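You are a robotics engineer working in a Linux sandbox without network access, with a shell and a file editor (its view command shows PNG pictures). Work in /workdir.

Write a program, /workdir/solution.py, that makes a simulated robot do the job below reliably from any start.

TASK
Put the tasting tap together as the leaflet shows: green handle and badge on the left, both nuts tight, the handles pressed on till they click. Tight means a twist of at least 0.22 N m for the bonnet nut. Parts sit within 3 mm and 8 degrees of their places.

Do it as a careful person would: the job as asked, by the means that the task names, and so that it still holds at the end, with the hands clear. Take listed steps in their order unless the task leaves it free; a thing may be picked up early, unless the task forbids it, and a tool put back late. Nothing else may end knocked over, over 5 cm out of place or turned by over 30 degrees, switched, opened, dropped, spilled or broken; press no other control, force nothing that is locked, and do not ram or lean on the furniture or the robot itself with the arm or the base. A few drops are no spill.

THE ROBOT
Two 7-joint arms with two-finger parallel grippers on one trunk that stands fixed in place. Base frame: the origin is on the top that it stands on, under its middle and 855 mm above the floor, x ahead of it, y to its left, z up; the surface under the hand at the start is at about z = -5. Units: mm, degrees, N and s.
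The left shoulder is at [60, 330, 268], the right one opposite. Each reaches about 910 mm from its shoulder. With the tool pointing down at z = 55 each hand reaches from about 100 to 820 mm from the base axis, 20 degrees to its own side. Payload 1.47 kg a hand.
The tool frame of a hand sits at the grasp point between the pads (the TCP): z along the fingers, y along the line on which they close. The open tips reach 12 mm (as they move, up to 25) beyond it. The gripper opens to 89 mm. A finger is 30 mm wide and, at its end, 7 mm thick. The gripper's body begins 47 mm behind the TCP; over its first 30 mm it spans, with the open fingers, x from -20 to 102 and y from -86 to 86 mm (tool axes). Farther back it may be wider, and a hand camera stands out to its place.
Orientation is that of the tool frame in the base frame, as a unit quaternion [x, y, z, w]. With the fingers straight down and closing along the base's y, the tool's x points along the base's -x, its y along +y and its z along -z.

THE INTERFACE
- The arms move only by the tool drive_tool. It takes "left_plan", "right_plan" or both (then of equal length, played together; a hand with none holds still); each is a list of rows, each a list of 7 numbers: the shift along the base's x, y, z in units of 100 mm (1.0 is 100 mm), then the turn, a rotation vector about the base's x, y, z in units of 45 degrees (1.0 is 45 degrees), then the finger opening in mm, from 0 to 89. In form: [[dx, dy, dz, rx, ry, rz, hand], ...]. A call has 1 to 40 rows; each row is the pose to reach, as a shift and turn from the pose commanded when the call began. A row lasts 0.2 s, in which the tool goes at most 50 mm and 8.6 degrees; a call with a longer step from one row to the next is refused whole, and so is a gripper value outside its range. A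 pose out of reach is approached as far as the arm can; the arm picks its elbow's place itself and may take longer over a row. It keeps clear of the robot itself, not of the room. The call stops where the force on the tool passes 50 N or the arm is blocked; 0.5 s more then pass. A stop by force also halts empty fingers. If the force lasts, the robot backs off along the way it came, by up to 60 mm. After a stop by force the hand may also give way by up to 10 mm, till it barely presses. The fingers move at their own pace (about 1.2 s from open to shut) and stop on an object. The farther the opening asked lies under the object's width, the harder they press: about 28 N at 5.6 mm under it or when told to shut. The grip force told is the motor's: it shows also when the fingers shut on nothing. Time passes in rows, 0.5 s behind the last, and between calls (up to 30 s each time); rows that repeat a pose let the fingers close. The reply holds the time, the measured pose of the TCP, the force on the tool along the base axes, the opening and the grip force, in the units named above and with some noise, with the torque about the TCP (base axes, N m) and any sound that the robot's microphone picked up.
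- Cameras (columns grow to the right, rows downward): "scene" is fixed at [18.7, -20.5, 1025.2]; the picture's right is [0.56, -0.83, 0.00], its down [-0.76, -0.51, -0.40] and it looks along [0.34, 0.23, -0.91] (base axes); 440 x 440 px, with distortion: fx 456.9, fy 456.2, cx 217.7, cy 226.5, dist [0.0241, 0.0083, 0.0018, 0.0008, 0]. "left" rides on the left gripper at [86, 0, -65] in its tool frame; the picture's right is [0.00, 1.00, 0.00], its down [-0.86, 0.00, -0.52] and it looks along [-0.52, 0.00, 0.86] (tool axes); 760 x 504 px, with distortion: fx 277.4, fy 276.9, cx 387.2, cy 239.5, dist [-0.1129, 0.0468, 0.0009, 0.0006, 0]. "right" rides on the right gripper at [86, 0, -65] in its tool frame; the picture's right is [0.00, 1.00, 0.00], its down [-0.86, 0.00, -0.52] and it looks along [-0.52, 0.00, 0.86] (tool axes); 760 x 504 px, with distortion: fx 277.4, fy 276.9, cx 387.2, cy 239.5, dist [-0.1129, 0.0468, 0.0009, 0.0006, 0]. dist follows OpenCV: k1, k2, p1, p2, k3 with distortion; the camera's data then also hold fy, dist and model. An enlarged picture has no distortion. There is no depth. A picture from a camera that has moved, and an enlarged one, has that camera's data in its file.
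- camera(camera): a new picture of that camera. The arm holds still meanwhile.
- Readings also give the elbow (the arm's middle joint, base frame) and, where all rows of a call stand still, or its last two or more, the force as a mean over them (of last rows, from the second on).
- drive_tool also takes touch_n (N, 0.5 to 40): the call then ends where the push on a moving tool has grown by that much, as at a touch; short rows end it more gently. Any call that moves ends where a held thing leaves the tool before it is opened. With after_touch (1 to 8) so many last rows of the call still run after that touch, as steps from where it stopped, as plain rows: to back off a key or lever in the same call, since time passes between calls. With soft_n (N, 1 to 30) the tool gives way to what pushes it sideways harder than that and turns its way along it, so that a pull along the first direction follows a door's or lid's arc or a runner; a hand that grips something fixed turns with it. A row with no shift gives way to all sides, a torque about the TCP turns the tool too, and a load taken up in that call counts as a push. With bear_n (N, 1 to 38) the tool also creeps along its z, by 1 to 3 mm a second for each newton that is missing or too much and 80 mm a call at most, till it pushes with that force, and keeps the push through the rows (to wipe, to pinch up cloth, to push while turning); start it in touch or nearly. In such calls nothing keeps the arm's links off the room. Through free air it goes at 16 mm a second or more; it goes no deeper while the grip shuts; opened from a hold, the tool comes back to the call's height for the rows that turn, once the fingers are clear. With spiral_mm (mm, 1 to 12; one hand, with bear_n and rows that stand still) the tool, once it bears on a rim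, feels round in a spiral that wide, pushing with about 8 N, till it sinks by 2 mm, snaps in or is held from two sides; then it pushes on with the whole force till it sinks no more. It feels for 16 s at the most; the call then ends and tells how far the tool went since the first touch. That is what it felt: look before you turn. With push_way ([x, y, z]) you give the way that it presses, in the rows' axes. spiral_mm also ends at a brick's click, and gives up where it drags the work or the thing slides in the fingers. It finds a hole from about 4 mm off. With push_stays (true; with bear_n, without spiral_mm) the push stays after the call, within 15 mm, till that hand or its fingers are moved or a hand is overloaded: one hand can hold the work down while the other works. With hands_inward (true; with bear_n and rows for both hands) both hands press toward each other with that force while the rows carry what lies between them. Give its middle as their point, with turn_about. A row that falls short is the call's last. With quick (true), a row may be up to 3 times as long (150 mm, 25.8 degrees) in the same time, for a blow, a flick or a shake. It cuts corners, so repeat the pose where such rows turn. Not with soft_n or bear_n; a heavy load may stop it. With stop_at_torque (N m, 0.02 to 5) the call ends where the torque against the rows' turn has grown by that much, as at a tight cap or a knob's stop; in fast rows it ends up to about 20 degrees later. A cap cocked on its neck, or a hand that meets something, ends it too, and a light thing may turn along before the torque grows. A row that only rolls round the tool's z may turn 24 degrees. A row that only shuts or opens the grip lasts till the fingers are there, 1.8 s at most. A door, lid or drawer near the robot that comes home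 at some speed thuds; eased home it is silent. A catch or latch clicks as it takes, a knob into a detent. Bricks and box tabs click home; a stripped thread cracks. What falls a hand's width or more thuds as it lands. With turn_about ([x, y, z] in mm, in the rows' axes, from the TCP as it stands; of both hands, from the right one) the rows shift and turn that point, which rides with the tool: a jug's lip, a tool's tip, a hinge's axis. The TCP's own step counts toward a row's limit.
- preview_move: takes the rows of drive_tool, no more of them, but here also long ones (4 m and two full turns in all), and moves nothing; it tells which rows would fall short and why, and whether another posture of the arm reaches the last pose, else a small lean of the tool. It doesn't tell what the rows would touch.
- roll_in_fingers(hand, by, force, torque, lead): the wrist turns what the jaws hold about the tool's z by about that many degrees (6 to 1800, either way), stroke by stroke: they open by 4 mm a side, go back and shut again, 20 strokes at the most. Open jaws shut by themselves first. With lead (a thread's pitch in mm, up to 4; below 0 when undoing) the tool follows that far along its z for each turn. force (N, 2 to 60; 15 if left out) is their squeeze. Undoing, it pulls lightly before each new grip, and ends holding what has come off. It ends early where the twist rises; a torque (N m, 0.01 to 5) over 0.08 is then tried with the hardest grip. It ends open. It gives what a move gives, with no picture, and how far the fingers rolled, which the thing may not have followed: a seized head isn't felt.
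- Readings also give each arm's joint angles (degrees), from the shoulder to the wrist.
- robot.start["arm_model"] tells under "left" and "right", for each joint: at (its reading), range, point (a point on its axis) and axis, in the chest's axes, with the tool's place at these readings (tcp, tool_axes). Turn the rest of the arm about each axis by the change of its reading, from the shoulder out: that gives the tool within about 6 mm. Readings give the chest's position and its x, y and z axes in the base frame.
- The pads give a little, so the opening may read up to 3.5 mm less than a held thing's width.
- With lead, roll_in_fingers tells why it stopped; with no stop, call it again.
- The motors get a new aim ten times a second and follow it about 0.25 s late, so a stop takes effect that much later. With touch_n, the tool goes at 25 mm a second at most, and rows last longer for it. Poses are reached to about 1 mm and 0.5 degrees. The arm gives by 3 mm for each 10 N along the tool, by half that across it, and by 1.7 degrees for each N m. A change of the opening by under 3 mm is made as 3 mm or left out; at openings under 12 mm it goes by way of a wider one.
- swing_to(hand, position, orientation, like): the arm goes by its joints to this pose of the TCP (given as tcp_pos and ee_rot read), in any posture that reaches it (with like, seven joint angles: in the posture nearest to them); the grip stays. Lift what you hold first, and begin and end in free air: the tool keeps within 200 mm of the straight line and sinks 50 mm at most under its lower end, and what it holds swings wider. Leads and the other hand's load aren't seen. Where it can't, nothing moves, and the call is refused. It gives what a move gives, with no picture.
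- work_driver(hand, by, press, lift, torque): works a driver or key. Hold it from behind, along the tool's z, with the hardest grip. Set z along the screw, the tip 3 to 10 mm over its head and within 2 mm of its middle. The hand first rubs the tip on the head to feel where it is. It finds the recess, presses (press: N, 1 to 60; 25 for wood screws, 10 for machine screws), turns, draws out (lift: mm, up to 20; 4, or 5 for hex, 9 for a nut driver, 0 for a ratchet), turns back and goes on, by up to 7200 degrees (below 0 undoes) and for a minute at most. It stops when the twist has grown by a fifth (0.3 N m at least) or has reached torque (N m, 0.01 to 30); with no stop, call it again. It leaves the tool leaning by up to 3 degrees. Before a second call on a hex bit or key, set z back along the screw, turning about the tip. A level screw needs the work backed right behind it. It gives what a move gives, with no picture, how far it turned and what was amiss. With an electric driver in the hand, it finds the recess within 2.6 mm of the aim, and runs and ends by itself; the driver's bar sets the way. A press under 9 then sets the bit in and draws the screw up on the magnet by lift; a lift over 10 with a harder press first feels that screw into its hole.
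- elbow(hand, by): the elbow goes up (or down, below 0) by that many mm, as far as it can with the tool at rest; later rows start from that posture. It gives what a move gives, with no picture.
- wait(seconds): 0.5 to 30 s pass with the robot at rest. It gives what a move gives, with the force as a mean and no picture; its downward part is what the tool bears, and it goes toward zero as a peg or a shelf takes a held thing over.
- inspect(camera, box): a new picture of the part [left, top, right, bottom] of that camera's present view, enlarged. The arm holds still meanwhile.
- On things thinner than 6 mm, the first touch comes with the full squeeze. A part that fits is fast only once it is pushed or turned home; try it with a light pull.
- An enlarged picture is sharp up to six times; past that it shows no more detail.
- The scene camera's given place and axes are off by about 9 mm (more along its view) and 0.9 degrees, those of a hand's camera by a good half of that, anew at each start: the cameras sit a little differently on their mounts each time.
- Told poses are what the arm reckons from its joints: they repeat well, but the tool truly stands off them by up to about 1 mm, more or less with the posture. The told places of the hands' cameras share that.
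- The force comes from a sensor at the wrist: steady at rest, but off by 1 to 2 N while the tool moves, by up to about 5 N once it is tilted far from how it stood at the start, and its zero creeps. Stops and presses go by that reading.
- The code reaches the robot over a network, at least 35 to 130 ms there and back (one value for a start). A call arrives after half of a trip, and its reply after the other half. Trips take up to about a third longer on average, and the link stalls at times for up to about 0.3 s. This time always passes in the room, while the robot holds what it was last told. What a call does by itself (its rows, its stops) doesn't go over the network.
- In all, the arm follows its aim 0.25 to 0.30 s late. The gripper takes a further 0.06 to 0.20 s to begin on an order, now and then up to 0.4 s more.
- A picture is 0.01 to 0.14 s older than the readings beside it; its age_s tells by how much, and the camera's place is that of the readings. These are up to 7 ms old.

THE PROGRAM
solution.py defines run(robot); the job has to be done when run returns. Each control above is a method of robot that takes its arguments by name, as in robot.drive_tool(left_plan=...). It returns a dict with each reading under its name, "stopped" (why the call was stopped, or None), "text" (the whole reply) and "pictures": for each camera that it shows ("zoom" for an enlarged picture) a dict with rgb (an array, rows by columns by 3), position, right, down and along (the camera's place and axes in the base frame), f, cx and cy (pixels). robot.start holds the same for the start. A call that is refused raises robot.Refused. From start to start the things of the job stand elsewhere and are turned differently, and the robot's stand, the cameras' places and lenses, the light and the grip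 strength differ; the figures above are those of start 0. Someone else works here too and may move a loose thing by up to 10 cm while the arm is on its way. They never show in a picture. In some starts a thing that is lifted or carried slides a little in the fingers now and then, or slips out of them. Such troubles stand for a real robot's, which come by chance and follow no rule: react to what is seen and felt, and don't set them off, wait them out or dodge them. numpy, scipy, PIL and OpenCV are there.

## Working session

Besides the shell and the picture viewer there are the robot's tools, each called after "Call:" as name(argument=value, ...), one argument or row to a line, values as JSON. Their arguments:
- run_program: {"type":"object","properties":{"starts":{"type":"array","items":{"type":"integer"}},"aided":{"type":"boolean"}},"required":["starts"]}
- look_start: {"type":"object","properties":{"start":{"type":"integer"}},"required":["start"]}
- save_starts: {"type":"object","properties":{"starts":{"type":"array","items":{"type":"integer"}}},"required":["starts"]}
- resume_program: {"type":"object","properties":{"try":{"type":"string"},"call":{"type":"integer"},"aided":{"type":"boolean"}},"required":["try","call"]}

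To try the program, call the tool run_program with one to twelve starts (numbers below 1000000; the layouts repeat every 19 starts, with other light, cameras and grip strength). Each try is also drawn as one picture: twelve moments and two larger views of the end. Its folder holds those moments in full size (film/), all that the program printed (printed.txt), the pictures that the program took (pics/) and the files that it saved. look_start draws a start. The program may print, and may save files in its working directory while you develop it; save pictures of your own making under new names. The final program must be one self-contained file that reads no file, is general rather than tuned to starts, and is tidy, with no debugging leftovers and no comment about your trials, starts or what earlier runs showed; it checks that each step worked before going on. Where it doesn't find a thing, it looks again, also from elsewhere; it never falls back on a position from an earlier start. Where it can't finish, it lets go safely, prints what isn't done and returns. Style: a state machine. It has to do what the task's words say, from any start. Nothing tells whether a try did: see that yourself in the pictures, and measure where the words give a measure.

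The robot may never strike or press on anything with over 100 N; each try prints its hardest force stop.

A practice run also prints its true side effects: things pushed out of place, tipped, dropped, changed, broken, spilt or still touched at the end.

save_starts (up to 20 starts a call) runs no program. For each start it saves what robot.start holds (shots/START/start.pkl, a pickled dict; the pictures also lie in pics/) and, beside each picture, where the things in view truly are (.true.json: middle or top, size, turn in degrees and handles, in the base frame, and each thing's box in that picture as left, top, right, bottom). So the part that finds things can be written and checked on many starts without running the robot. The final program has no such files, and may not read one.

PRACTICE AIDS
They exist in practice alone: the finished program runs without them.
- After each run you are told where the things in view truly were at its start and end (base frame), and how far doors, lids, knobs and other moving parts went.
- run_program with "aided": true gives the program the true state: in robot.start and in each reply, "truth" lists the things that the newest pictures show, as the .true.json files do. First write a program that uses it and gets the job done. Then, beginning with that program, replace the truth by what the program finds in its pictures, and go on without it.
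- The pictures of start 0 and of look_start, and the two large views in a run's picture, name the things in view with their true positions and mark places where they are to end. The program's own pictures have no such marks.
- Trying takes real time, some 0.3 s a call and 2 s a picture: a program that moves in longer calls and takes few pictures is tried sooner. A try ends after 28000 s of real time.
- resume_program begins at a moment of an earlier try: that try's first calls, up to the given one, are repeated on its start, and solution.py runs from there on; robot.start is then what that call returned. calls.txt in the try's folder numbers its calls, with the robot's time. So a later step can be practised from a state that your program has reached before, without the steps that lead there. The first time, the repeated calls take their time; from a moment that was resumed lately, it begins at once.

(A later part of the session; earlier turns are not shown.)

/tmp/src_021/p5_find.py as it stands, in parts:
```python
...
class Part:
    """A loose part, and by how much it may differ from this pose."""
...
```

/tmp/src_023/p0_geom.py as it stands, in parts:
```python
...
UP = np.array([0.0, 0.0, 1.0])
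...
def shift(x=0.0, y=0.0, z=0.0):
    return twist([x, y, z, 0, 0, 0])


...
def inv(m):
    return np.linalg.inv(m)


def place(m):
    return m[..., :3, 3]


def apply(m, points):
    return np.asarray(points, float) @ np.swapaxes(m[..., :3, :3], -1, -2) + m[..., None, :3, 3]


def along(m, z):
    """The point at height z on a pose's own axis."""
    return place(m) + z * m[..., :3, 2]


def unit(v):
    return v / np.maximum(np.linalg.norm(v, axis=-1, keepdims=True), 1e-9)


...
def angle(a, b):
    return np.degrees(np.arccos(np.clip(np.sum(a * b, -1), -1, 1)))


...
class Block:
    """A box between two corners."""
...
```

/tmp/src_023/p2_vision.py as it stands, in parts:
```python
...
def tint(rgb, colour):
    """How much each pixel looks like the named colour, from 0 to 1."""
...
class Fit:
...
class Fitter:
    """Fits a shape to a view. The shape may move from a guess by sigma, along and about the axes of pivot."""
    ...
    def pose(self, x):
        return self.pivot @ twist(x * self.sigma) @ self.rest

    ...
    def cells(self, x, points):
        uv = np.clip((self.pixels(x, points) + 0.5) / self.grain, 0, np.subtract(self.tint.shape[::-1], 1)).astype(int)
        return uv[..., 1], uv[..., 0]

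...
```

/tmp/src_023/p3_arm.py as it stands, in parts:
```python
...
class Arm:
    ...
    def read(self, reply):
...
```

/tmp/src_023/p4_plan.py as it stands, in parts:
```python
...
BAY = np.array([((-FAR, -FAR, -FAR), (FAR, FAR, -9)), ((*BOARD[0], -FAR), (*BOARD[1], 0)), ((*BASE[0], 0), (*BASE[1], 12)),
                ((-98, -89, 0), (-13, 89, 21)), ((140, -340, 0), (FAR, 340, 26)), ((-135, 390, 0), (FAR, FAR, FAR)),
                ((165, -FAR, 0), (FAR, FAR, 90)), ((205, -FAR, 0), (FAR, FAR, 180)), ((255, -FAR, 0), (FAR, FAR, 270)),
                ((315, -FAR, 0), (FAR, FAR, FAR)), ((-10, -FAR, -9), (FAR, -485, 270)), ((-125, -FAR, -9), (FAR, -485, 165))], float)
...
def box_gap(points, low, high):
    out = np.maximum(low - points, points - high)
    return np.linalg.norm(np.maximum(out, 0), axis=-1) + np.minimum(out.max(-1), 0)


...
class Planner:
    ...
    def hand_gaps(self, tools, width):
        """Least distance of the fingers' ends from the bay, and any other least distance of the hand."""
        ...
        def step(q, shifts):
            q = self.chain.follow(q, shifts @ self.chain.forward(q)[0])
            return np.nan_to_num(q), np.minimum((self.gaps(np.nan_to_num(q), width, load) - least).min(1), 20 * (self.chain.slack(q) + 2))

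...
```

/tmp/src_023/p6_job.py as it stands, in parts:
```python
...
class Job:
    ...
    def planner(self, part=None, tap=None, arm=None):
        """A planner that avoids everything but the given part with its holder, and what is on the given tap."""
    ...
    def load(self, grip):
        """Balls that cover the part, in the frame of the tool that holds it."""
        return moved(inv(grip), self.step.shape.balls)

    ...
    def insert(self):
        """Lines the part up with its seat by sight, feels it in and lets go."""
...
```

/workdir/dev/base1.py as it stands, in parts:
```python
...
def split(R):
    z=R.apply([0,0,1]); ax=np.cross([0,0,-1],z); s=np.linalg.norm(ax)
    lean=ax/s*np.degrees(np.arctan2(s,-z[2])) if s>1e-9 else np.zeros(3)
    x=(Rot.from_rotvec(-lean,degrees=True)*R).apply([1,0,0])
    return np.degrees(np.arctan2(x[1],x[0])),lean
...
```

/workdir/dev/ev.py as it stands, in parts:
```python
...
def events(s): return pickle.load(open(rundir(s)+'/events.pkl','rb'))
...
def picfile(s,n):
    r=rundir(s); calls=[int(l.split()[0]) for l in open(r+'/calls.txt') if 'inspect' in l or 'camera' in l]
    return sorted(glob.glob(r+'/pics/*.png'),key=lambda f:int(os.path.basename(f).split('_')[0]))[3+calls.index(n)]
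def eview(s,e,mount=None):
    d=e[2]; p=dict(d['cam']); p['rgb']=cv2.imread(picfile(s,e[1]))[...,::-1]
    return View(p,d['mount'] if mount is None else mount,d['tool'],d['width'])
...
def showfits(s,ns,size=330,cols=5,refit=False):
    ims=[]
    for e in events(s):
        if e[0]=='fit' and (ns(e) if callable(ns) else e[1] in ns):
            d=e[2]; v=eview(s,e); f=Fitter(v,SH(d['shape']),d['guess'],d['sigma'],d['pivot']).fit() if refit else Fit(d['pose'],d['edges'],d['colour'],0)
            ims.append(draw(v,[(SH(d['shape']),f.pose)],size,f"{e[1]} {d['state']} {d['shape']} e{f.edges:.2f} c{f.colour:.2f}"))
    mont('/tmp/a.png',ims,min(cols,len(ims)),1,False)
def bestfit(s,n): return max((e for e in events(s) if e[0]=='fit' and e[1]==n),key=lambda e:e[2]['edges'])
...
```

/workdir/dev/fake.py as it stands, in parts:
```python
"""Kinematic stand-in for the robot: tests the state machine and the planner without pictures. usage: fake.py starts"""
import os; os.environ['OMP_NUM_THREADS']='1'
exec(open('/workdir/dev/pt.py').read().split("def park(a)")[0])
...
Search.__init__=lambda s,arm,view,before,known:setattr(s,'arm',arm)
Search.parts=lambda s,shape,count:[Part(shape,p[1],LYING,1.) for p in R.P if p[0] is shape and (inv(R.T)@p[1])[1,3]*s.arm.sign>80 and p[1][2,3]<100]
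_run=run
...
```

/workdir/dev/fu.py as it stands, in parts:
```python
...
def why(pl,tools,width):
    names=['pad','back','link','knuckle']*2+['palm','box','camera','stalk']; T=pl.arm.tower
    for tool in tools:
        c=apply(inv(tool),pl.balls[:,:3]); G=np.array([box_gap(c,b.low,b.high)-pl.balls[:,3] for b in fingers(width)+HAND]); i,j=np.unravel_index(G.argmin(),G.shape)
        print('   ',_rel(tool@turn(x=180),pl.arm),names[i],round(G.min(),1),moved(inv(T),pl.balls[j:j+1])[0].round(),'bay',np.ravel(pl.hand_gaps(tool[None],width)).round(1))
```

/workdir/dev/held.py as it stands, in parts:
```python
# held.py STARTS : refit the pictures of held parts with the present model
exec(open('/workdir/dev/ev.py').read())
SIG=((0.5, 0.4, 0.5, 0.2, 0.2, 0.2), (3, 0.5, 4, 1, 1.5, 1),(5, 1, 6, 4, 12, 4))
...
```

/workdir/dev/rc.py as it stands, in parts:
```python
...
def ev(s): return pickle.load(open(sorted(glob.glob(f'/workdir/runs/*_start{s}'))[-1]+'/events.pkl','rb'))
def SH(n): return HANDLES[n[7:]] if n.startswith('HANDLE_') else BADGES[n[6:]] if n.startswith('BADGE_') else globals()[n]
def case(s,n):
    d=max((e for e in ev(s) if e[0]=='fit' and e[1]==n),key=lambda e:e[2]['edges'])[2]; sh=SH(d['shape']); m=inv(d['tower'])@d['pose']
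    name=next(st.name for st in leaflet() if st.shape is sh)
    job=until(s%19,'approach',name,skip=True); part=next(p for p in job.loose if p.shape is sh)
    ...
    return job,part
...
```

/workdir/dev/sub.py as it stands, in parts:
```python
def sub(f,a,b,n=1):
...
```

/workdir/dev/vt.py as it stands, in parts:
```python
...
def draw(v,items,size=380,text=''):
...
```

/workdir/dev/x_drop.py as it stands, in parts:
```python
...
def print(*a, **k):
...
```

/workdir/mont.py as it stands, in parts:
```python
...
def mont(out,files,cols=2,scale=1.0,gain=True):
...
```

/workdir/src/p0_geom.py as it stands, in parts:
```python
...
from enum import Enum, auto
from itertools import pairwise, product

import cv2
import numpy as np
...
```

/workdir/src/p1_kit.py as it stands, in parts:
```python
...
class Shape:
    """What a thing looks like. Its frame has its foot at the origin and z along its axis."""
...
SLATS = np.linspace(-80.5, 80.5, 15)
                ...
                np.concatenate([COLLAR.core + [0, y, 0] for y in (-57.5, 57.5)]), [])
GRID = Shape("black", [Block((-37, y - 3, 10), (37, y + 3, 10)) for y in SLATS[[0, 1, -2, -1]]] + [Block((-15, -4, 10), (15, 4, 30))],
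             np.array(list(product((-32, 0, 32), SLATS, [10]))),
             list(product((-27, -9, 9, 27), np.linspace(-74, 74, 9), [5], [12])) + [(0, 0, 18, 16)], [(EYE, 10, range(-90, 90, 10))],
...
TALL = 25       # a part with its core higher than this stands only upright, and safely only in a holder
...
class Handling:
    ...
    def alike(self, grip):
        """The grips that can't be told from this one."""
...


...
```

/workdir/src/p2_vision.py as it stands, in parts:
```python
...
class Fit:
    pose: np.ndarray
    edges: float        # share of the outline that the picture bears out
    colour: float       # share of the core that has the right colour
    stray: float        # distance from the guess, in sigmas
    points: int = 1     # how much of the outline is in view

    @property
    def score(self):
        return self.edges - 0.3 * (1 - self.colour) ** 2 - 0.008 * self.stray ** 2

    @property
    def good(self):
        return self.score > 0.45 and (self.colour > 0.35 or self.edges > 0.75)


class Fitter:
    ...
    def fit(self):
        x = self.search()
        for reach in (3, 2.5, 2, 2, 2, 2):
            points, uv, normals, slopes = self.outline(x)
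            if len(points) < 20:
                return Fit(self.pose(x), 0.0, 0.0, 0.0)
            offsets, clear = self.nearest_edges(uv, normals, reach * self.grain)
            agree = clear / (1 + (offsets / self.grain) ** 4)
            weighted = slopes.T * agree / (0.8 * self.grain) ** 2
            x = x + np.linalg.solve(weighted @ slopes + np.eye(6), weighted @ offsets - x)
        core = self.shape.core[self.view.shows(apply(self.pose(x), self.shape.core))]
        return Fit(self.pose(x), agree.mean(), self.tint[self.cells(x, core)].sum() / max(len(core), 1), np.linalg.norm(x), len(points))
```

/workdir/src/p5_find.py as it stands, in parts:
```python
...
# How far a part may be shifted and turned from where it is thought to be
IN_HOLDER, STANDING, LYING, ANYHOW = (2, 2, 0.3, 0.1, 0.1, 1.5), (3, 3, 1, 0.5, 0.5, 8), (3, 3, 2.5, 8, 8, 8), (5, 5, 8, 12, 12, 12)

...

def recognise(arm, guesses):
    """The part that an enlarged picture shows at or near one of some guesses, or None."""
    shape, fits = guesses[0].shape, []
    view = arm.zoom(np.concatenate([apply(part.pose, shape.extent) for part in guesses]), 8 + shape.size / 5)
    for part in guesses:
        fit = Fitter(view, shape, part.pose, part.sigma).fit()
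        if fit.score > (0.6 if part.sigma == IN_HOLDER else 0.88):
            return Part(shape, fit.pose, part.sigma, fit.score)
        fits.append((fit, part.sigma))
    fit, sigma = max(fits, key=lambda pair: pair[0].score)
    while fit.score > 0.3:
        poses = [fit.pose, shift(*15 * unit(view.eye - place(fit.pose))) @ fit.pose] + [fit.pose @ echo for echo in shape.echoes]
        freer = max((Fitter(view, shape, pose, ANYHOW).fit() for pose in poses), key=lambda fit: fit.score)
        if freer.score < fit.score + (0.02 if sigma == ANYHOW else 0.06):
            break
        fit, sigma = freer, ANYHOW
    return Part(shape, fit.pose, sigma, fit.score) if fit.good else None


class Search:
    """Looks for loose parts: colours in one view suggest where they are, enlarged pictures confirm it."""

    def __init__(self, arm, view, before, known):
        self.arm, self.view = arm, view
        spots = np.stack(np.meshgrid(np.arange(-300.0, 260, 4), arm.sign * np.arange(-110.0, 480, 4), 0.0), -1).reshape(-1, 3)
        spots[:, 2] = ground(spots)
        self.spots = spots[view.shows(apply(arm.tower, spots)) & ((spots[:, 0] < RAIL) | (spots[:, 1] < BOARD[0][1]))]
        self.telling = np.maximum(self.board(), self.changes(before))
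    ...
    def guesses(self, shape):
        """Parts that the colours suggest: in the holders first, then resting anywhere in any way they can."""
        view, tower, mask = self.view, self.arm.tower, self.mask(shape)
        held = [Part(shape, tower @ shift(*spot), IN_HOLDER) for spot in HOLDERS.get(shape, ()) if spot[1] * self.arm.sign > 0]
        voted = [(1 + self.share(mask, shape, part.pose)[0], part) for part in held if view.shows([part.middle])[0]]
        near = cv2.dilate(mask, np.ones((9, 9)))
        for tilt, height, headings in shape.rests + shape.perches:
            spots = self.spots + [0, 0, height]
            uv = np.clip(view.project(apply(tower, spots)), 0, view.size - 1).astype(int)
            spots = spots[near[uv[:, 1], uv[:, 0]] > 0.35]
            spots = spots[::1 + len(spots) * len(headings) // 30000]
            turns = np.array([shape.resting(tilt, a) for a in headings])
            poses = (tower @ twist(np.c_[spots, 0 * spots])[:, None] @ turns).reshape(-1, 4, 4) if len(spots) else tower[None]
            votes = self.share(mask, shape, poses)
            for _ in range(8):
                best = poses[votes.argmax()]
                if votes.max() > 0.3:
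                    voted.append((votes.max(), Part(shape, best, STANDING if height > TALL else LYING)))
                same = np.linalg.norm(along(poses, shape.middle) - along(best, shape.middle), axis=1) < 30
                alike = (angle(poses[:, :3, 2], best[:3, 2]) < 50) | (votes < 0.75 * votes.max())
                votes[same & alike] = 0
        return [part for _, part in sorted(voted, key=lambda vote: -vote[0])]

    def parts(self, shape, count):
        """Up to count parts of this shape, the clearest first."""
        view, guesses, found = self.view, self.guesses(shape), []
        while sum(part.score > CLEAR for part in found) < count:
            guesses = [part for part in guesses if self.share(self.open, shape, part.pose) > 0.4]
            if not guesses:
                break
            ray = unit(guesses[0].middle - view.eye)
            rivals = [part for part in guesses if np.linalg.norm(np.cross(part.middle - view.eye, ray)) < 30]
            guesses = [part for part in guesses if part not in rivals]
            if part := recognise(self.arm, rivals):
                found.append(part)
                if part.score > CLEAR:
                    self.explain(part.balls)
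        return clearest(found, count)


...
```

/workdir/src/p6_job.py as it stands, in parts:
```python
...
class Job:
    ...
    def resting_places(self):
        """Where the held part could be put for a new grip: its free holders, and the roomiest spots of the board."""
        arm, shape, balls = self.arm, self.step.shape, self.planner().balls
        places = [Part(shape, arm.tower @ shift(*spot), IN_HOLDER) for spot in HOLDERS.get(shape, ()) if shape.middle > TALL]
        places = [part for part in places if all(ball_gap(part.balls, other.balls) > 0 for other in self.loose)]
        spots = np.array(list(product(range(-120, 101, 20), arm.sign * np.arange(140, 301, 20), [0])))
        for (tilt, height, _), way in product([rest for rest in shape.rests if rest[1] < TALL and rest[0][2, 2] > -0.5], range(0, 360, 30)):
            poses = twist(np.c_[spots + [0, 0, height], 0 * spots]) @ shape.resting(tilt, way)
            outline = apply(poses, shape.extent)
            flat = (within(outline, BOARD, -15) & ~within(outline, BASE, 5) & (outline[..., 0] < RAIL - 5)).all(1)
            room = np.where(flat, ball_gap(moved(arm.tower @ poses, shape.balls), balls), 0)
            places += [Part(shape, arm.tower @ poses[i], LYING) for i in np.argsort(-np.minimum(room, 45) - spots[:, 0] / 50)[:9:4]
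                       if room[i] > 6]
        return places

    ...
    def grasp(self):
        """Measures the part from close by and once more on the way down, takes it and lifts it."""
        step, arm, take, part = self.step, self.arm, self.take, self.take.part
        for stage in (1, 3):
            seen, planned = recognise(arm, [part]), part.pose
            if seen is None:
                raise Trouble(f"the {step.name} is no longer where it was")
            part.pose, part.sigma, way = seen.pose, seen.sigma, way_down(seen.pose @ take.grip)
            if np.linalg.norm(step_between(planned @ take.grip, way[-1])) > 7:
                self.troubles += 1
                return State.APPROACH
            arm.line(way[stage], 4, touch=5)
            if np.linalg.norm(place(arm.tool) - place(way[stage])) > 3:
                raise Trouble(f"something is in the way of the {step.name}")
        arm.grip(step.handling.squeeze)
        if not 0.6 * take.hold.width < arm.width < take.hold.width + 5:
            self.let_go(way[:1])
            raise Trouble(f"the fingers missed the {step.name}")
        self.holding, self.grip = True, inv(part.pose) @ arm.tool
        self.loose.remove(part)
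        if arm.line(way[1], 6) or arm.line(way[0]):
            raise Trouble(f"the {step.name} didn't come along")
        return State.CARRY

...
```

```bash
cd /workdir && python - <<'E' 2>&1 | grep -v "^ *HIDDEN"
exec(open('dev/rc.py').read())
job,part=case(31,847); arm=job.arms['right']; pl=job.planner(part,arm=arm); H=job.step.handling
tools=[part.pose@g for h in H.holds for g in H.alike(h.grip) if angle((part.pose@g)[:3,2],-UP)<65]
tools=[t for t in tools if pl.hand_gaps(t[None],56)[0]>0]
why(pl,tools,56)
E
```

```text
    (56.5,-133.6,33.6 tilt 23.8@98 x@96) palm -51.0 [ 58. -72. 163.  29.] bay [  7.3 -51. ]
    (55.1,-119.9,30.8 tilt 1.4@-118 x@-84) box -27.9 [ 58. -72. 163.  29.] bay [  0.8 -27.9]
    (56.3,-132.3,33.7 tilt 31.2@-85 x@-83) knuckle -22.3 [ -10. -170.   73.   15.] bay [  6.9 -22.3]
    (55.6,-125.1,32.9 tilt 43.8@97 x@95) box -28.8 [ 58. -72. 163.  29.] bay [  6.4 -28.8]
    (57.6,-143.7,30.3 tilt 1.4@-118 x@96) stalk -27.3 [ 58. -72. 163.  29.] bay [  7.9 -27.3]
    (57.6,-143.7,30.3 tilt 1.4@-118 x@-84) knuckle -15.4 [ -10. -170.   73.   15.] bay [  7.9 -15.4]
    (55.6,-125.1,32.9 tilt 43.8@97 x@-85) stalk -27.3 [ 58. -72. 163.  29.] bay [  6.4 -27.3]
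    (56.3,-132.3,33.7 tilt 31.2@-85 x@97) camera -25.0 [ 58. -72. 163.  29.] bay [  6.9 -25. ]
    (55.1,-119.9,30.8 tilt 1.4@-118 x@96) stalk -27.3 [ 58. -72. 163.  29.] bay [  0.8 -27.3]
    (56.5,-133.6,33.6 tilt 23.8@98 x@-84) palm -45.3 [ 58. -72. 163.  29.] bay [  7.3 -45.3]
    (57.5,-133.2,33.6 tilt 24.5@134 x@130) palm -37.5 [ 58. -72. 163.  29.] bay [  5.8 -37.5]
    (56.1,-132.2,33.7 tilt 31.4@-119 x@-119) camera -21.1 [ -10. -255.   58.   14.] bay [  6.3 -21.1]
    (51.9,-126.8,32.8 tilt 44.5@132 x@130) palm -21.9 [-30. -58. 150.  15.] bay [  3.  -21.9]
    (64.2,-140.9,30.4 tilt 1.4@-118 x@131) knuckle -5.2 [ -10. -170.   73.   15.] bay [ 6.1 -5.2]
    (50.5,-142.3,30.3 tilt 1.4@-118 x@-119) box -18.0 [ 58. -72. 163.  29.] bay [  8.3 -18. ]
    (59.6,-126.0,32.9 tilt 43.6@61 x@-119) palm -26.5 [ 58. -14. 163.  29.] bay [  3.8 -26.5]
    (56.6,-132.2,33.7 tilt 30.5@-51 x@132) camera -0.5 [ 58. -72. 163.  29.] bay [ 3.9 -0.5]
    (55.5,-133.4,33.6 tilt 23.6@61 x@-119) palm -50.4 [ 58. -72. 163.  29.] bay [  7.1 -50.4]
    (55.5,-133.4,33.6 tilt 23.6@61 x@61) palm -47.6 [ 58. -72. 163.  29.] bay [  7.1 -47.6]
    (56.6,-132.2,33.7 tilt 30.5@-51 x@-48) knuckle 2.5 [ -10. -170.   73.   15.] bay [ 3.9 -2.1]
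    (59.6,-126.0,32.9 tilt 43.6@61 x@61) palm -26.5 [ 58. -14. 163.  29.] bay [  3.8 -26.5]
    (50.5,-142.3,30.3 tilt 1.4@-118 x@61) stalk -9.4 [ 58. -72. 163.  29.] bay [ 8.3 -9.4]
    (64.2,-140.9,30.4 tilt 1.4@-118 x@-49) box -7.4 [ 58. -72. 163.  29.] bay [ 6.1 -7.4]
    (51.9,-126.8,32.8 tilt 44.5@132 x@-50) palm -21.9 [-30. -58. 150.  15.] bay [  3.  -21.9]
    (56.1,-132.2,33.7 tilt 31.4@-119 x@61) camera -16.4 [ 58. -72. 163.  29.] bay [  6.3 -16.4]
    (57.5,-133.2,33.6 tilt 24.5@134 x@-50) palm -38.5 [ 58. -72. 163.  29.] bay [  5.8 -38.5]
```

```bash
cd /workdir && python - <<'E'
exec(open('dev/ev.py').read())
E=events(27)
t=[e for e in E if e[0]=='truth' and e[1] in (97,98,99,100,101,102)]
for e in t[-1:]:
    for x in e[2]: print(x)
import collections
names=collections.Counter(x['name'] for e in E if e[0]=='truth' and e[2] for x in e[2]); print(list(names))
for r in sorted(glob.glob('runs/02[123]_*')):
    E=pickle.load(open(r+'/events.pkl','rb')); c=collections.Counter()
    for n,st in {(e[1],e[2]['state']) for e in E if e[0]=='fit'}: c[st]+=1
    print(r[5:],c['find'],c['grasp'],len(glob.glob(r+'/pics/*.png')),end=' | ')
E
df -h /workdir | tail -1
```

```text
{'name': 'drip grid', 'centre': [388.0, 89.0, 200.0], 'size': [168.0, 74.0, 30.0], 'yaw': -96.0, 'tilt': 0, 'foot_top_z': [185.0, 215.0]}
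{'name': 'tap lever', 'centre': [419.0, 309.0, 37.0], 'size': [13.0, 13.0, 75.0], 'yaw': -96.0, 'tilt': 0, 'foot_top_z': [0.0, 75.0]}
{'name': 'seal ring', 'centre': [335.0, 318.0, 15.0], 'size': [20.0, 19.0, 6.0], 'yaw': -96.0, 'tilt': 0, 'foot_top_z': [12.0, 18.0]}
{'name': 'tap badge', 'centre': [467.0, -233.0, 32.0], 'size': [47.0, 8.0, 64.0], 'yaw': -96.0, 'tilt': 0, 'foot_top_z': [0.0, 64.0]}
{'name': 'tap lever', 'centre': [411.0, 220.0, 37.0], 'size': [13.0, 13.0, 75.0], 'yaw': -96.0, 'tilt': 0, 'foot_top_z': [0.0, 75.0]}
{'name': 'seal ring', 'centre': [326.0, 228.0, 15.0], 'size': [20.0, 19.0, 6.0], 'yaw': -96.0, 'tilt': 0, 'foot_top_z': [12.0, 18.0]}
{'name': 'tap badge', 'centre': [475.0, -148.0, 32.0], 'size': [47.0, 8.0, 64.0], 'yaw': -96.0, 'tilt': 0, 'foot_top_z': [0.0, 64.0]}
{'name': 'bonnet nut', 'centre': [299.0, -125.0, 10.0], 'size': [35.0, 34.0, 20.0], 'yaw': 69.0, 'tilt': 0, 'foot_top_z': [0.0, 20.0]}
{'name': 'tap handle', 'centre': [395.0, -243.0, 11.0], 'size': [27.0, 27.0, 84.0], 'yaw': 13.0, 'tilt': 86, 'foot_top_z': [-9.0, 31.0]}
{'name': 'bonnet nut', 'centre': [296.0, -237.0, 10.0], 'size': [35.0, 34.0, 20.0], 'yaw': -18.0, 'tilt': 0, 'foot_top_z': [0.0, 20.0]}
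{'name': 'tap handle', 'centre': [411.0, -139.0, 11.0], 'size': [27.0, 27.0, 84.0], 'yaw': 34.0, 'tilt': 86, 'foot_top_z': [-9.0, 31.0]}
{'name': 'crown cap', 'centre': [384.0, -442.0, 264.0], 'size': [31.0, 29.0, 6.0], 'yaw': -82.0, 'tilt': 0, 'foot_top_z': [261.0, 267.0]}
{'name': 'crown cap', 'centre': [482.0, -443.0, 264.0], 'size': [31.0, 29.0, 6.0], 'yaw': -58.0, 'tilt': 0, 'foot_top_z': [261.0, 267.0]}
{'name': 'crown cap', 'centre': [399.0, -578.0, 264.0], 'size': [31.0, 29.0, 6.0], 'yaw': -104.0, 'tilt': 0, 'foot_top_z': [261.0, 267.0]}
{'name': 'crown cap', 'centre': [493.0, -565.0, 264.0], 'size': [31.0, 29.0, 6.0], 'yaw': -118.0, 'tilt': 0, 'foot_top_z': [261.0, 267.0]}
{'name': 'crown cap', 'centre': [580.0, -524.0, 264.0], 'size': [31.0, 29.0, 6.0], 'yaw': -84.0, 'tilt': 0, 'foot_top_z': [261.0, 267.0]}
['drip grid', 'tap lever', 'seal ring', 'tap badge', 'bonnet nut', 'tap handle', 'tap tower', 'crown cap', 'tap leaflet', 'blue work board', 'right curtain', 'beer bottle', 'bean packet', 'ring pull', 'wheat beer can']
021_start39 342 6 393 | 021_start42 54 26 166 | 021_start43 81 26 242 | 021_start46 41 22 141 | 021_start51 61 20 140 | 021_start52 69 26 145 | 022_start38 37 22 143 | 022_start40 85 26 209 | 022_start45 170 20 287 | 022_start47 210 2 258 | 022_start49 46 23 153 | 022_start53 284 24 449 | 023_start22 449 27 564 | 023_start23 289 33 447 | 023_start25 192 56 362 | 023_start27 346 39 512 | 023_start31 349 31 493 | 023_start33 277 29 429 | /dev/vda        252G  5.1G   77G   7% /
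```

```bash
cd /workdir && cat dev/sub.py && python - <<'E'
import sys; sys.path.insert(0,'dev')
from sub import sub
sub('p1_kit','''GRID = Shape("black", [Block((-37, y - 3, 10), (37, y + 3, 10)) for y in SLATS[[0, 1, -2, -1]]] + [Block((-15, -4, 10), (15, 4, 30))],
''','''GRID = Shape("black", [Block((-37, -83.5, 0), (37, 83.5, 10.05)), Block((-15, -4, 10), (15, 4, 30))]
             + [Block((-37, y - 3, 10), (37, y + 3, 10)) for y in SLATS[[0, 1, 3, 5, 9, 11, 13, 14]]],
''')
sub('p2_vision','''    points: int = 1     # how much of the outline is in view
''','''    points: int = 1     # how much of the outline is in view
    cover: float = 0.0  # share of the picture's right colour that lies within the outline
''')
sub('p2_vision','''        return Fit(self.pose(x), agree.mean(), self.tint[self.cells(x, core)].sum() / max(len(core), 1), np.linalg.norm(x), len(points))
''','''        hull = cv2.convexHull(np.stack(self.cells(x, self.shape.extent)[::-1], -1).astype(np.int32))
        return Fit(self.pose(x), agree.mean(), self.tint[self.cells(x, core)].sum() / max(len(core), 1), np.linalg.norm(x), len(points),
                   (cv2.fillConvexPoly(0 * self.tint, hull, 1) * self.tint).sum() / (self.tint.sum() + 1))
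''')
s=open('src/p5_find.py').read()
a=s.index('def recognise'); b=s.index('class Search')
s=s[:a]+'''class Closeup:
    """An enlarged picture of where a part is thought to be, and what can be made out in it."""

    def __init__(self, arm, guesses):
        self.shape, self.guesses, self.to_tower = guesses[0].shape, guesses, inv(arm.tower)
        self.view = arm.zoom(np.concatenate([apply(part.pose, self.shape.extent) for part in guesses]), 8 + self.shape.size / 5)

    def hover(self, pose):
        """How far the part would be above anything that could bear it; below 0, how deep it would be sunk in."""
        gaps = [box_gap(apply(self.to_tower @ pose, self.shape.extent), low, high).min() for low, high in BAY[:5]]
        return min(*gaps[:3], max(min(gaps), 0))

    def grounded(self, pose):
        """The pose moved along the line of sight till the part rests on something."""
        sight = self.view.eye - along(pose, self.shape.middle)
        return shift(*-self.hover(pose) * sight / sight[2]) @ pose

    def judge(self, pose, sigma):
        """Fits the part near a pose. Gives its merit, the part with a score that allows for how likely it is to lie so, and the fit."""
        fit = Fitter(self.view, self.shape, pose, sigma).fit()
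        doubt = np.interp(self.hover(fit.pose), [-20, -1, 2, 30], [0.4, 0, 0, 0.12]) * (sigma != IN_HOLDER) + 0.04 * (sigma == ANYHOW)
        doubt += 0.5 * (self.shape.middle > TALL and angle(fit.pose[:3, 2], UP) > 135)
        return fit.score - doubt + 0.25 * fit.cover, Part(self.shape, fit.pose, sigma, fit.score - doubt), fit

    def part(self):
        """The part at or near one of the guesses, or None."""
        verdicts = []
        for guess in self.guesses:
            verdicts.append(self.judge(guess.pose, guess.sigma))
            if guess.sigma == IN_HOLDER and verdicts[-1][1].score > 0.6:
                return verdicts[-1][1]
        merit, part, fit = max(verdicts, key=itemgetter(0))
        while fit.score > 0.3 and part.sigma != IN_HOLDER:
            poses = [part.pose, self.grounded(part.pose)] + [part.pose @ echo for echo in self.shape.echoes]
            best = max((self.judge(*case) for case in product(poses, {part.sigma, ANYHOW})), key=itemgetter(0))
            if best[0] < merit + 0.015:
                break
            merit, part, fit = best
        if self.hover(part.pose) < 0:
            part.pose = self.grounded(part.pose)
        return part if fit.good and part.score > 0.45 else None


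'''+s[b:]
s=s.replace('recognise(self.arm, rivals)','Closeup(self.arm, rivals).part()')
s=s.replace('IN_HOLDER, STANDING, LYING, ANYHOW = (2, 2, 0.3, 0.1, 0.1, 1.5), (3, 3, 1, 0.5, 0.5, 8), (3, 3, 2.5, 8, 8, 8), (5, 5, 8, 12, 12, 12)','IN_HOLDER, RESTING, ANYHOW = (2, 2, 0.3, 0.1, 0.1, 1.5), (4, 4, 0.6, 0.6, 0.6, 8), (5, 5, 6, 12, 12, 12)')
s=s.replace('''        for tilt, height, headings in shape.rests + shape.perches:
''','''        for (tilt, height, headings), sigma in [*product(shape.rests, [RESTING]), *product(shape.perches, [ANYHOW])]:
''').replace('STANDING if height > TALL else LYING','sigma')
open('src/p5_find.py','w').write(s)
sub('p6_job','recognise(arm, [part])','Closeup(arm, [part]).part()')
sub('p6_job','arm.tower @ poses[i], LYING','arm.tower @ poses[i], RESTING')
sub('p0_geom','from itertools import pairwise, product\n','from itertools import pairwise, product\nfrom operator import itemgetter\n')
E
sed -i 's/p\[1\],LYING,1\./p[1],RESTING,1./' dev/fake.py
cat > dev/rb.py <<'E'
# recognise benchmark: python dev/rb.py make | run [filter] | rep
import os,sys; os.environ['OMP_NUM_THREADS']='1'
exec(open('/workdir/dev/ev.py').read()); cv2.setNumThreads(1)
import time,collections
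KIND={'GRID':('drip grid',15),'LEVER':('tap lever',37.5),'RING':('seal ring',3),'NUT':('bonnet nut',10),'BADGE':('tap badge',32),'HANDLE':('tap handle',42)}
def make(pat):
    C=[]
    for r in sorted(glob.glob(pat)):
        E=pickle.load(open(r+'/events.pkl','rb')); T={}; by=collections.defaultdict(list); seen=set()
        for e in E:
            if e[0]=='truth' and e[2]: T[e[1]]=e[2]
            if e[0]=='fit' and e[2]['state'] in('find','grasp'): by[e[1]].append(e)
        for n,es in by.items():
            d=es[0][2]; kind,z=KIND[d['shape'].split('_')[0]]; sh=SH(d['shape'])
            k=max((k for k in T if k<=n),default=None)
            if k is None: continue
            tr=[x for x in T[k] if x['name']==kind]
            G=[]
            for i,e in enumerate(es):
                sg=tuple(e[2]['sigma'])
                if i and (sg[3]==12 if '/023' in r else not e[2].get('first',True)): break
                g=e[2]['guess']; t=angle(g[:3,2],UP); flat=any(abs(t-angle(x[0][:3,2],UP))<(.5 if d['state']=='find' else 5) for x in sh.rests)
                if not any(np.allclose(g,h) for h,_ in G): G.append((g,'H' if sg[2]<.4 else 'R' if flat else 'A'))
            key=(d['shape'],d['state'],*np.rint(place(d['tool'])/15),*np.rint(along(G[0][0],sh.middle)/25),*np.rint(np.ravel(sorted(x['centre'] for x in tr))/10))
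            if key in seen: continue
            seen.add(key); C.append(dict(run=r,n=n,e=es[0],G=G,truth=tr,z=z))
    return C
class StubArm:
    def __init__(s,c): s.c=c; s.tower=c['e'][2]['tower']
    def zoom(s,*a): return eview(s.c['run'],s.c['e'])
def one(c):
    d=c['e'][2]; sh=SH(d['shape']); t=time.process_time()
    cu=Closeup(StubArm(c),[Part(sh,g,dict(H=IN_HOLDER,R=RESTING,A=ANYHOW)[k]) for g,k in c['G']]); p=cu.part(); eye=cu.view.eye
    there=[x for x in c['truth'] if min(np.linalg.norm(np.cross(np.array(x['centre'])-eye,unit(along(g,c['z'])-eye))) for g,_ in c['G'])<10+sh.size/4]
    o=dict(run=c['run'][-11:],n=c['n'],shape=d['shape'],state=d['state'],there=bool(there),cpu=time.process_time()-t,score=0,kinds=''.join(k for _,k in c['G']),pose=None)
    if p:
        x=min(c['truth'],key=lambda x:np.linalg.norm(x['centre']-along(p.pose,c['z'])),default=None)
        o.update(score=p.score,pose=p.pose,kind={IN_HOLDER:'H',RESTING:'R',ANYHOW:'A'}[p.sigma],err=np.linalg.norm(x['centre']-along(p.pose,c['z'])) if x else 999,ttilt=x['tilt'] if x else -1,tilt=angle(p.pose[:3,2],UP))
    return o
def showc(keys,size=270,cols=6):
    C={(c['run'][-11:],c['n']):c for c in pickle.load(open('/tmp/rb_cases.pkl','rb'))}; O={(o['run'],o['n']):o for o in pickle.load(open('/tmp/rb_out.pkl','rb'))}; ims=[]
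    for k in keys:
        r,s,n=k.split(':'); k=(f'0{r}_start{s}',int(n)); c,o=C[k],O[k]
        ims.append(draw(eview(c['run'],c['e']),[(SH(o['shape']),c['G'][0][0] if o['pose'] is None else o['pose'])],size,f"{s} {n} s{o['score']:.2f}"))
    mont('/tmp/a.png',ims,min(cols,len(ims)),1,False)
def rep():
    O=pickle.load(open('/tmp/rb_out.pkl','rb')); key=lambda o:f"{o['run'][1:3]}:{o['run'][9:]}:{o['n']}"
    for sh in sorted({o['shape'] for o in O}):
      for st in('find','grasp'):
        S=[o for o in O if o['shape']==sh and o['state']==st]; lim=8 if st=='find' else 3.5
        if not S: continue
        ok=[o for o in S if o['score'] and o['err']<lim]; off=[o for o in S if o['score'] and lim<=o['err']<30]; bad=[o for o in S if o['score'] and o['err']>=30]; miss=[o for o in S if not o['score'] and o['there']]
        print(sh,st,'n',len(S),'cpu %.1f'%np.mean([o['cpu'] for o in S]),'ok',len(ok),np.percentile([o['score'] for o in ok] or [0],[0,10,50]),'off',len(off),[f"{key(o)} {o['kind']}{o['score']:.2f} {o['err']:.0f}" for o in sorted(off,key=lambda o:-o['score'])[:3]],'false',len(bad),[f"{key(o)} {o['kind']}{o['score']:.2f}" for o in sorted(bad,key=lambda o:-o['score'])[:3]],'miss',len(miss),[key(o) for o in miss[:3]])
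if len(sys.argv)>1:
    if sys.argv[1]=='make':
        C=make(sys.argv[2]); pickle.dump(C,open('/tmp/rb_cases.pkl','wb')); print(collections.Counter((c['e'][2]['shape'],c['e'][2]['state']) for c in C))
    if sys.argv[1]=='run':
        import multiprocessing as mp
        C=[c for c in pickle.load(open('/tmp/rb_cases.pkl','rb')) if len(sys.argv)<3 or any(k in c['e'][2]['shape'] for k in sys.argv[2:])]
        with mp.get_context('fork').Pool(2) as P: O=P.map(one,C,4)
        old=[o for o in (pickle.load(open('/tmp/rb_out.pkl','rb')) if os.path.exists('/tmp/rb_out.pkl') else []) if o['shape'] not in {x['shape'] for x in O}]
        pickle.dump(old+O,open('/tmp/rb_out.pkl','wb'))
    if sys.argv[1]=='rep': rep()
    if sys.argv[1]=='show': showc(sys.argv[2:])
E
python dev/rb.py make '/workdir/runs/02[123]_*'
```

```text
def sub(f,a,b,n=1):
    f=f if f.startswith('/') else '/workdir/src/'+f
    s=open(f).read(); assert s.count(a)>=1,('missing',f,a); assert n==0 or s.count(a)==n,('count',s.count(a),a); open(f,'w').write(s.replace(a,b))
Counter({('LEVER', 'find'): 395, ('GRID', 'find'): 261, ('HANDLE_white', 'find'): 210, ('RING', 'find'): 131, ('BADGE_green', 'find'): 125, ('BADGE_white', 'find'): 117, ('HANDLE_green', 'find'): 93, ('NUT', 'find'): 89, ('LEVER', 'grasp'): 86, ('GRID', 'grasp'): 76, ('NUT', 'grasp'): 73, ('RING', 'grasp'): 60, ('BADGE_white', 'grasp'): 38, ('HANDLE_green', 'grasp'): 34, ('BADGE_green', 'grasp'): 30, ('HANDLE_white', 'grasp'): 24})Traceback (most recent call last):
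  File "<stdin>", line 3, in <module>
  File "/workdir/dev/sub.py", line 3, in sub
    s=open(f).read(); assert s.count(a)>=1,('missing',f,a); assert n==0 or s.count(a)==n,('count',s.count(a),a); open(f,'w').write(s.replace(a,b))
      ~~~~^^^
FileNotFoundError: [Errno 2] No such file or directory: '/workdir/src/p1_kit'
```

```bash
cd /workdir && cat > dev/sub.py <<'E'
import glob
def path(f): return f if f.startswith('/') else glob.glob('/workdir/src/'+f+'*')[0]
def sub(f,a,b,n=1):
    f=path(f); s=open(f).read(); assert s.count(a)>=1,('missing',f,a); assert n==0 or s.count(a)==n,('count',s.count(a),a); open(f,'w').write(s.replace(a,b))
def between(f,a,b,new):
    f=path(f); s=open(f).read(); i=s.index(a); j=s.index(b,i); open(f,'w').write(s[:i]+new+s[j:])
E
python - <<'E' && python - <<'F'
import sys; sys.path.insert(0,'dev')
from sub import *
sub('p1','''GRID = Shape("black", [Block((-37, y - 3, 10), (37, y + 3, 10)) for y in SLATS[[0, 1, -2, -1]]] + [Block((-15, -4, 10), (15, 4, 30))],
''','''GRID = Shape("black", [Block((-37, -83.5, 0), (37, 83.5, 10.05)), Block((-15, -4, 10), (15, 4, 30))]
             + [Block((-37, y - 3, 10), (37, y + 3, 10)) for y in SLATS[[0, 1, 3, 5, 9, 11, 13, 14]]],
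''')
sub('p2','''    points: int = 1     # how much of the outline is in view
''','''    points: int = 1     # how much of the outline is in view
    cover: float = 0.0  # share of the picture's right colour that lies within the outline
''')
sub('p2','''        return Fit(self.pose(x), agree.mean(), self.tint[self.cells(x, core)].sum() / max(len(core), 1), np.linalg.norm(x), len(points))
''','''        hull = cv2.convexHull(np.stack(self.cells(x, self.shape.extent)[::-1], -1).astype(np.int32))
        return Fit(self.pose(x), agree.mean(), self.tint[self.cells(x, core)].sum() / max(len(core), 1), np.linalg.norm(x), len(points),
                   (cv2.fillConvexPoly(0 * self.tint, hull, 1) * self.tint).sum() / (self.tint.sum() + 1))
''')
between('p5','def recognise','class Search','''class Closeup:
    """An enlarged picture of where a part is thought to be, and what can be made out in it."""

    def __init__(self, arm, guesses):
        self.shape, self.guesses, self.to_tower = guesses[0].shape, guesses, inv(arm.tower)
        self.view = arm.zoom(np.concatenate([apply(part.pose, self.shape.extent) for part in guesses]), 8 + self.shape.size / 5)

    def hover(self, pose):
        """How far the part would be above anything that could bear it; below 0, how deep it would be sunk in."""
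        gaps = [box_gap(apply(self.to_tower @ pose, self.shape.extent), low, high).min() for low, high in BAY[:5]]
        return min(*gaps[:3], max(min(gaps), 0))

    def grounded(self, pose):
        """The pose moved along the line of sight till the part rests on something."""
        sight = self.view.eye - along(pose, self.shape.middle)
        return shift(*-self.hover(pose) * sight / sight[2]) @ pose

    def judge(self, pose, sigma):
        """Fits the part near a pose. Gives its merit, the part with a score that allows for how likely it is to lie so, and the fit."""
        fit = Fitter(self.view, self.shape, pose, sigma).fit()
        doubt = np.interp(self.hover(fit.pose), [-20, -1, 2, 30], [0.4, 0, 0, 0.12]) * (sigma != IN_HOLDER) + 0.04 * (sigma == ANYHOW)
        doubt += 0.5 * (self.shape.middle > TALL and angle(fit.pose[:3, 2], UP) > 135)
        return fit.score - doubt + 0.25 * fit.cover, Part(self.shape, fit.pose, sigma, fit.score - doubt), fit

    def part(self):
        """The part at or near one of the guesses, or None."""
        verdicts = []
        for guess in self.guesses:
            verdicts.append(self.judge(guess.pose, guess.sigma))
            if guess.sigma == IN_HOLDER and verdicts[-1][1].score > 0.6:
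                return verdicts[-1][1]
        merit, part, fit = max(verdicts, key=itemgetter(0))
        while fit.score > 0.3 and part.sigma != IN_HOLDER:
            poses = [part.pose, self.grounded(part.pose)] + [part.pose @ echo for echo in self.shape.echoes]
            best = max((self.judge(*case) for case in product(poses, {part.sigma, ANYHOW})), key=itemgetter(0))
            if best[0] < merit + 0.015:
                break
            merit, part, fit = best
        if self.hover(part.pose) < 0:
            part.pose = self.grounded(part.pose)
        return part if fit.good and part.score > 0.45 else None


''')
sub('p5','recognise(self.arm, rivals)','Closeup(self.arm, rivals).part()')
sub('p5','IN_HOLDER, STANDING, LYING, ANYHOW = (2, 2, 0.3, 0.1, 0.1, 1.5), (3, 3, 1, 0.5, 0.5, 8), (3, 3, 2.5, 8, 8, 8), (5, 5, 8, 12, 12, 12)','IN_HOLDER, RESTING, ANYHOW = (2, 2, 0.3, 0.1, 0.1, 1.5), (4, 4, 0.6, 0.6, 0.6, 8), (5, 5, 6, 12, 12, 12)')
sub('p5','''        for tilt, height, headings in shape.rests + shape.perches:
''','''        for (tilt, height, headings), sigma in [*product(shape.rests, [RESTING]), *product(shape.perches, [ANYHOW])]:
''')
sub('p5','STANDING if height > TALL else LYING','sigma')
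sub('p6','recognise(arm, [part])','Closeup(arm, [part]).part()')
sub('p6','arm.tower @ poses[i], LYING','arm.tower @ poses[i], RESTING')
sub('p0','from itertools import pairwise, product\n','from itertools import pairwise, product\nfrom operator import itemgetter\n')
E
import sys; sys.argv=sys.argv[:1]
exec(open('dev/rb.py').read())
C=pickle.load(open('/tmp/rb_cases.pkl','rb')); G=collections.defaultdict(list)
for c in C:
    d=c['e'][2]; eye=np.array(d['cam']['position']); sh=SH(d['shape'])
    there=[x for x in c['truth'] if min(np.linalg.norm(np.cross(np.array(x['centre'])-eye,unit(along(g,c['z'])-eye))) for g,_ in c['G'])<10+sh.size/4]
    if any(x['centre'][2]>300 for x in c['truth']): continue
    inh=bool(there) and any(np.linalg.norm(apply(d['tower'],[np.add(h,[0,0,c['z']])])[0]-there[0]['centre'])<4 for h in HOLDERS.get(sh,()))
    G[d['shape'],d['state'],bool(there),inh].append(c)
rng=np.random.default_rng(0); out=[]
for k,v in sorted(G.items()):
    n=6 if k[3] else 40 if k[2] else 25; out+=[v[i] for i in rng.permutation(len(v))[:n]]
print(len(out)); pickle.dump(out,open('/tmp/rb_cases.pkl','wb'))
F
time python dev/rb.py run && python dev/rb.py rep
```

```text
623
Still running in the background as job /tmp/bash_jobs.1000/ba99f3e4c9e9 (pid 7167).
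```

```bash
cat /tmp/bash_jobs.1000/ba99f3e4c9e9/stdout /tmp/bash_jobs.1000/ba99f3e4c9e9/stderr | tr -d "'"
```

```text
623
BADGE_green find n 46 cpu 3.3 ok 13 [0.49 0.54 0.7 ] off 0 [] false 2 [23:23:857 R0.59, 23:27:775 A0.49] miss 8 [23:27:834, 23:31:752, 23:33:683]
BADGE_green grasp n 8 cpu 0.9 ok 6 [0.77 0.79 0.83] off 0 [] false 2 [23:22:822 A0.51, 23:22:806 A0.45] miss 0 []
BADGE_white find n 52 cpu 3.6 ok 22 [0.65 0.67 0.73] off 1 [23:22:923 A0.73 10] false 1 [22:45:510 R0.54] miss 4 [23:27:914, 23:33:840, 23:33:834]
BADGE_white grasp n 18 cpu 3.3 ok 15 [0.7  0.7  0.89] off 3 [23:25:823 R0.97 5, 23:25:826 R0.92 5, 23:31:874 A0.69 4] false 0 [] miss 0 []
GRID find n 65 cpu 1.9 ok 16 [0.63 0.66 0.81] off 4 [23:27:168 A0.82 17, 23:31:190 A0.60 21, 23:31:233 A0.59 20] false 7 [23:27:129 A0.58, 22:53:89 R0.52, 23:27:152 A0.51] miss 20 [21:39:240, 21:39:194, 21:39:338]
GRID grasp n 41 cpu 2.6 ok 33 [0.64 0.68 0.75] off 4 [23:31:142 R0.64 13, 23:31:145 R0.62 13, 23:31:136 A0.55 13] false 1 [23:23:196 A0.80] miss 2 [21:39:63, 23:27:158]
HANDLE_green find n 71 cpu 1.5 ok 34 [0.51 0.63 0.78] off 0 [] false 0 [] miss 12 [22:47:156, 23:27:1019, 23:27:457]
HANDLE_green grasp n 30 cpu 1.0 ok 30 [0.67 0.68 0.79] off 0 [] false 0 [] miss 0 []
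HANDLE_white find n 69 cpu 1.2 ok 19 [0.63 0.68 0.84] off 0 [] false 0 [] miss 25 [21:46:303, 22:45:249, 22:45:250]
HANDLE_white grasp n 15 cpu 1.6 ok 15 [0.67 0.68 0.74] off 0 [] false 0 [] miss 0 []
LEVER find n 58 cpu 1.8 ok 16 [0.47 0.52 0.64] off 1 [23:31:364 R0.60 10] false 1 [23:25:455 R0.50] miss 14 [23:31:369, 23:33:295, 23:27:367]
LEVER grasp n 29 cpu 1.3 ok 12 [0.71 0.74 0.8 ] off 0 [] false 7 [23:23:396 A0.58, 23:23:337 A0.52, 23:23:390 A0.48] miss 5 [23:22:738, 23:22:565, 23:22:735]
NUT find n 40 cpu 2.9 ok 40 [0.64 0.8  0.85] off 0 [] false 0 [] miss 0 []
NUT grasp n 42 cpu 0.9 ok 38 [0.64 0.81 0.88] off 0 [] false 0 [] miss 2 [21:52:243, 21:52:225]
RING find n 33 cpu 0.5 ok 6 [0.73 0.73 0.81] off 0 [] false 12 [23:27:499 A0.60, 23:27:465 A0.58, 23:33:489 A0.58] miss 2 [23:23:600, 23:27:500]
RING grasp n 6 cpu 0.1 ok 6 [0.9  0.9  0.93] off 0 [] false 0 [] miss 0 []

real	10m8.140s
user	18m30.882s
sys	1m22.815s
```

```bash
cd /workdir && python dev/rb.py show 23:31:142 23:31:136 23:31:190 23:27:168 23:27:158 23:23:196 21:39:240 21:39:63 23:25:823 23:27:834 23:31:752 23:33:683 23:27:914 23:33:840 23:31:369 23:33:295 23:27:499 23:23:600
```

```text
(no output)
```

View /tmp/a.png

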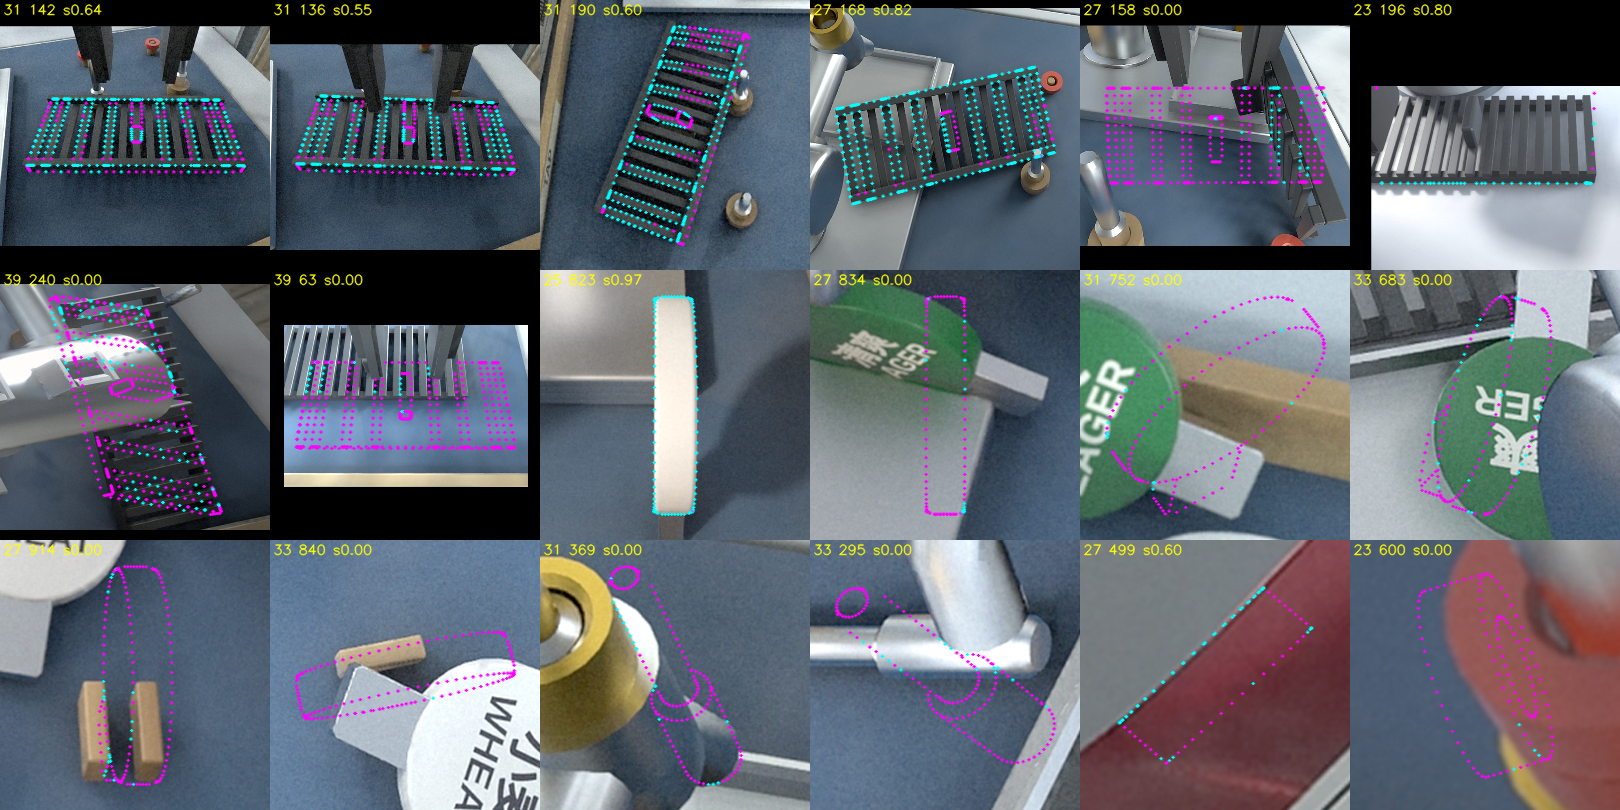

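```bash
cd /workdir && python - <<'E'
exec(open('dev/ev.py').read())
def crop(s,n,box):
    im=cv2.imread(picfile(s,n))[...,::-1].astype(float); H,W=im.shape[:2]; x0,y0,x1,y1=(np.array(box)*[W,H,W,H]).astype(int); im=im[y0:y1,x0:x1][::-1,::-1]
    im=(np.clip(im/np.percentile(im,90),0,1)**.6*255).astype(np.uint8); return cv2.resize(im,(600,400),interpolation=cv2.INTER_CUBIC)
mont('/tmp/a.png',[crop(31,142,(.15,.1,.85,.8)),crop(23,196,(0,0,1,1)),crop(22,83,(.15,.05,.85,.75)),crop(27,168,(.1,.1,.9,.9))],2,1,False)
E
```

```text
(no output)
```

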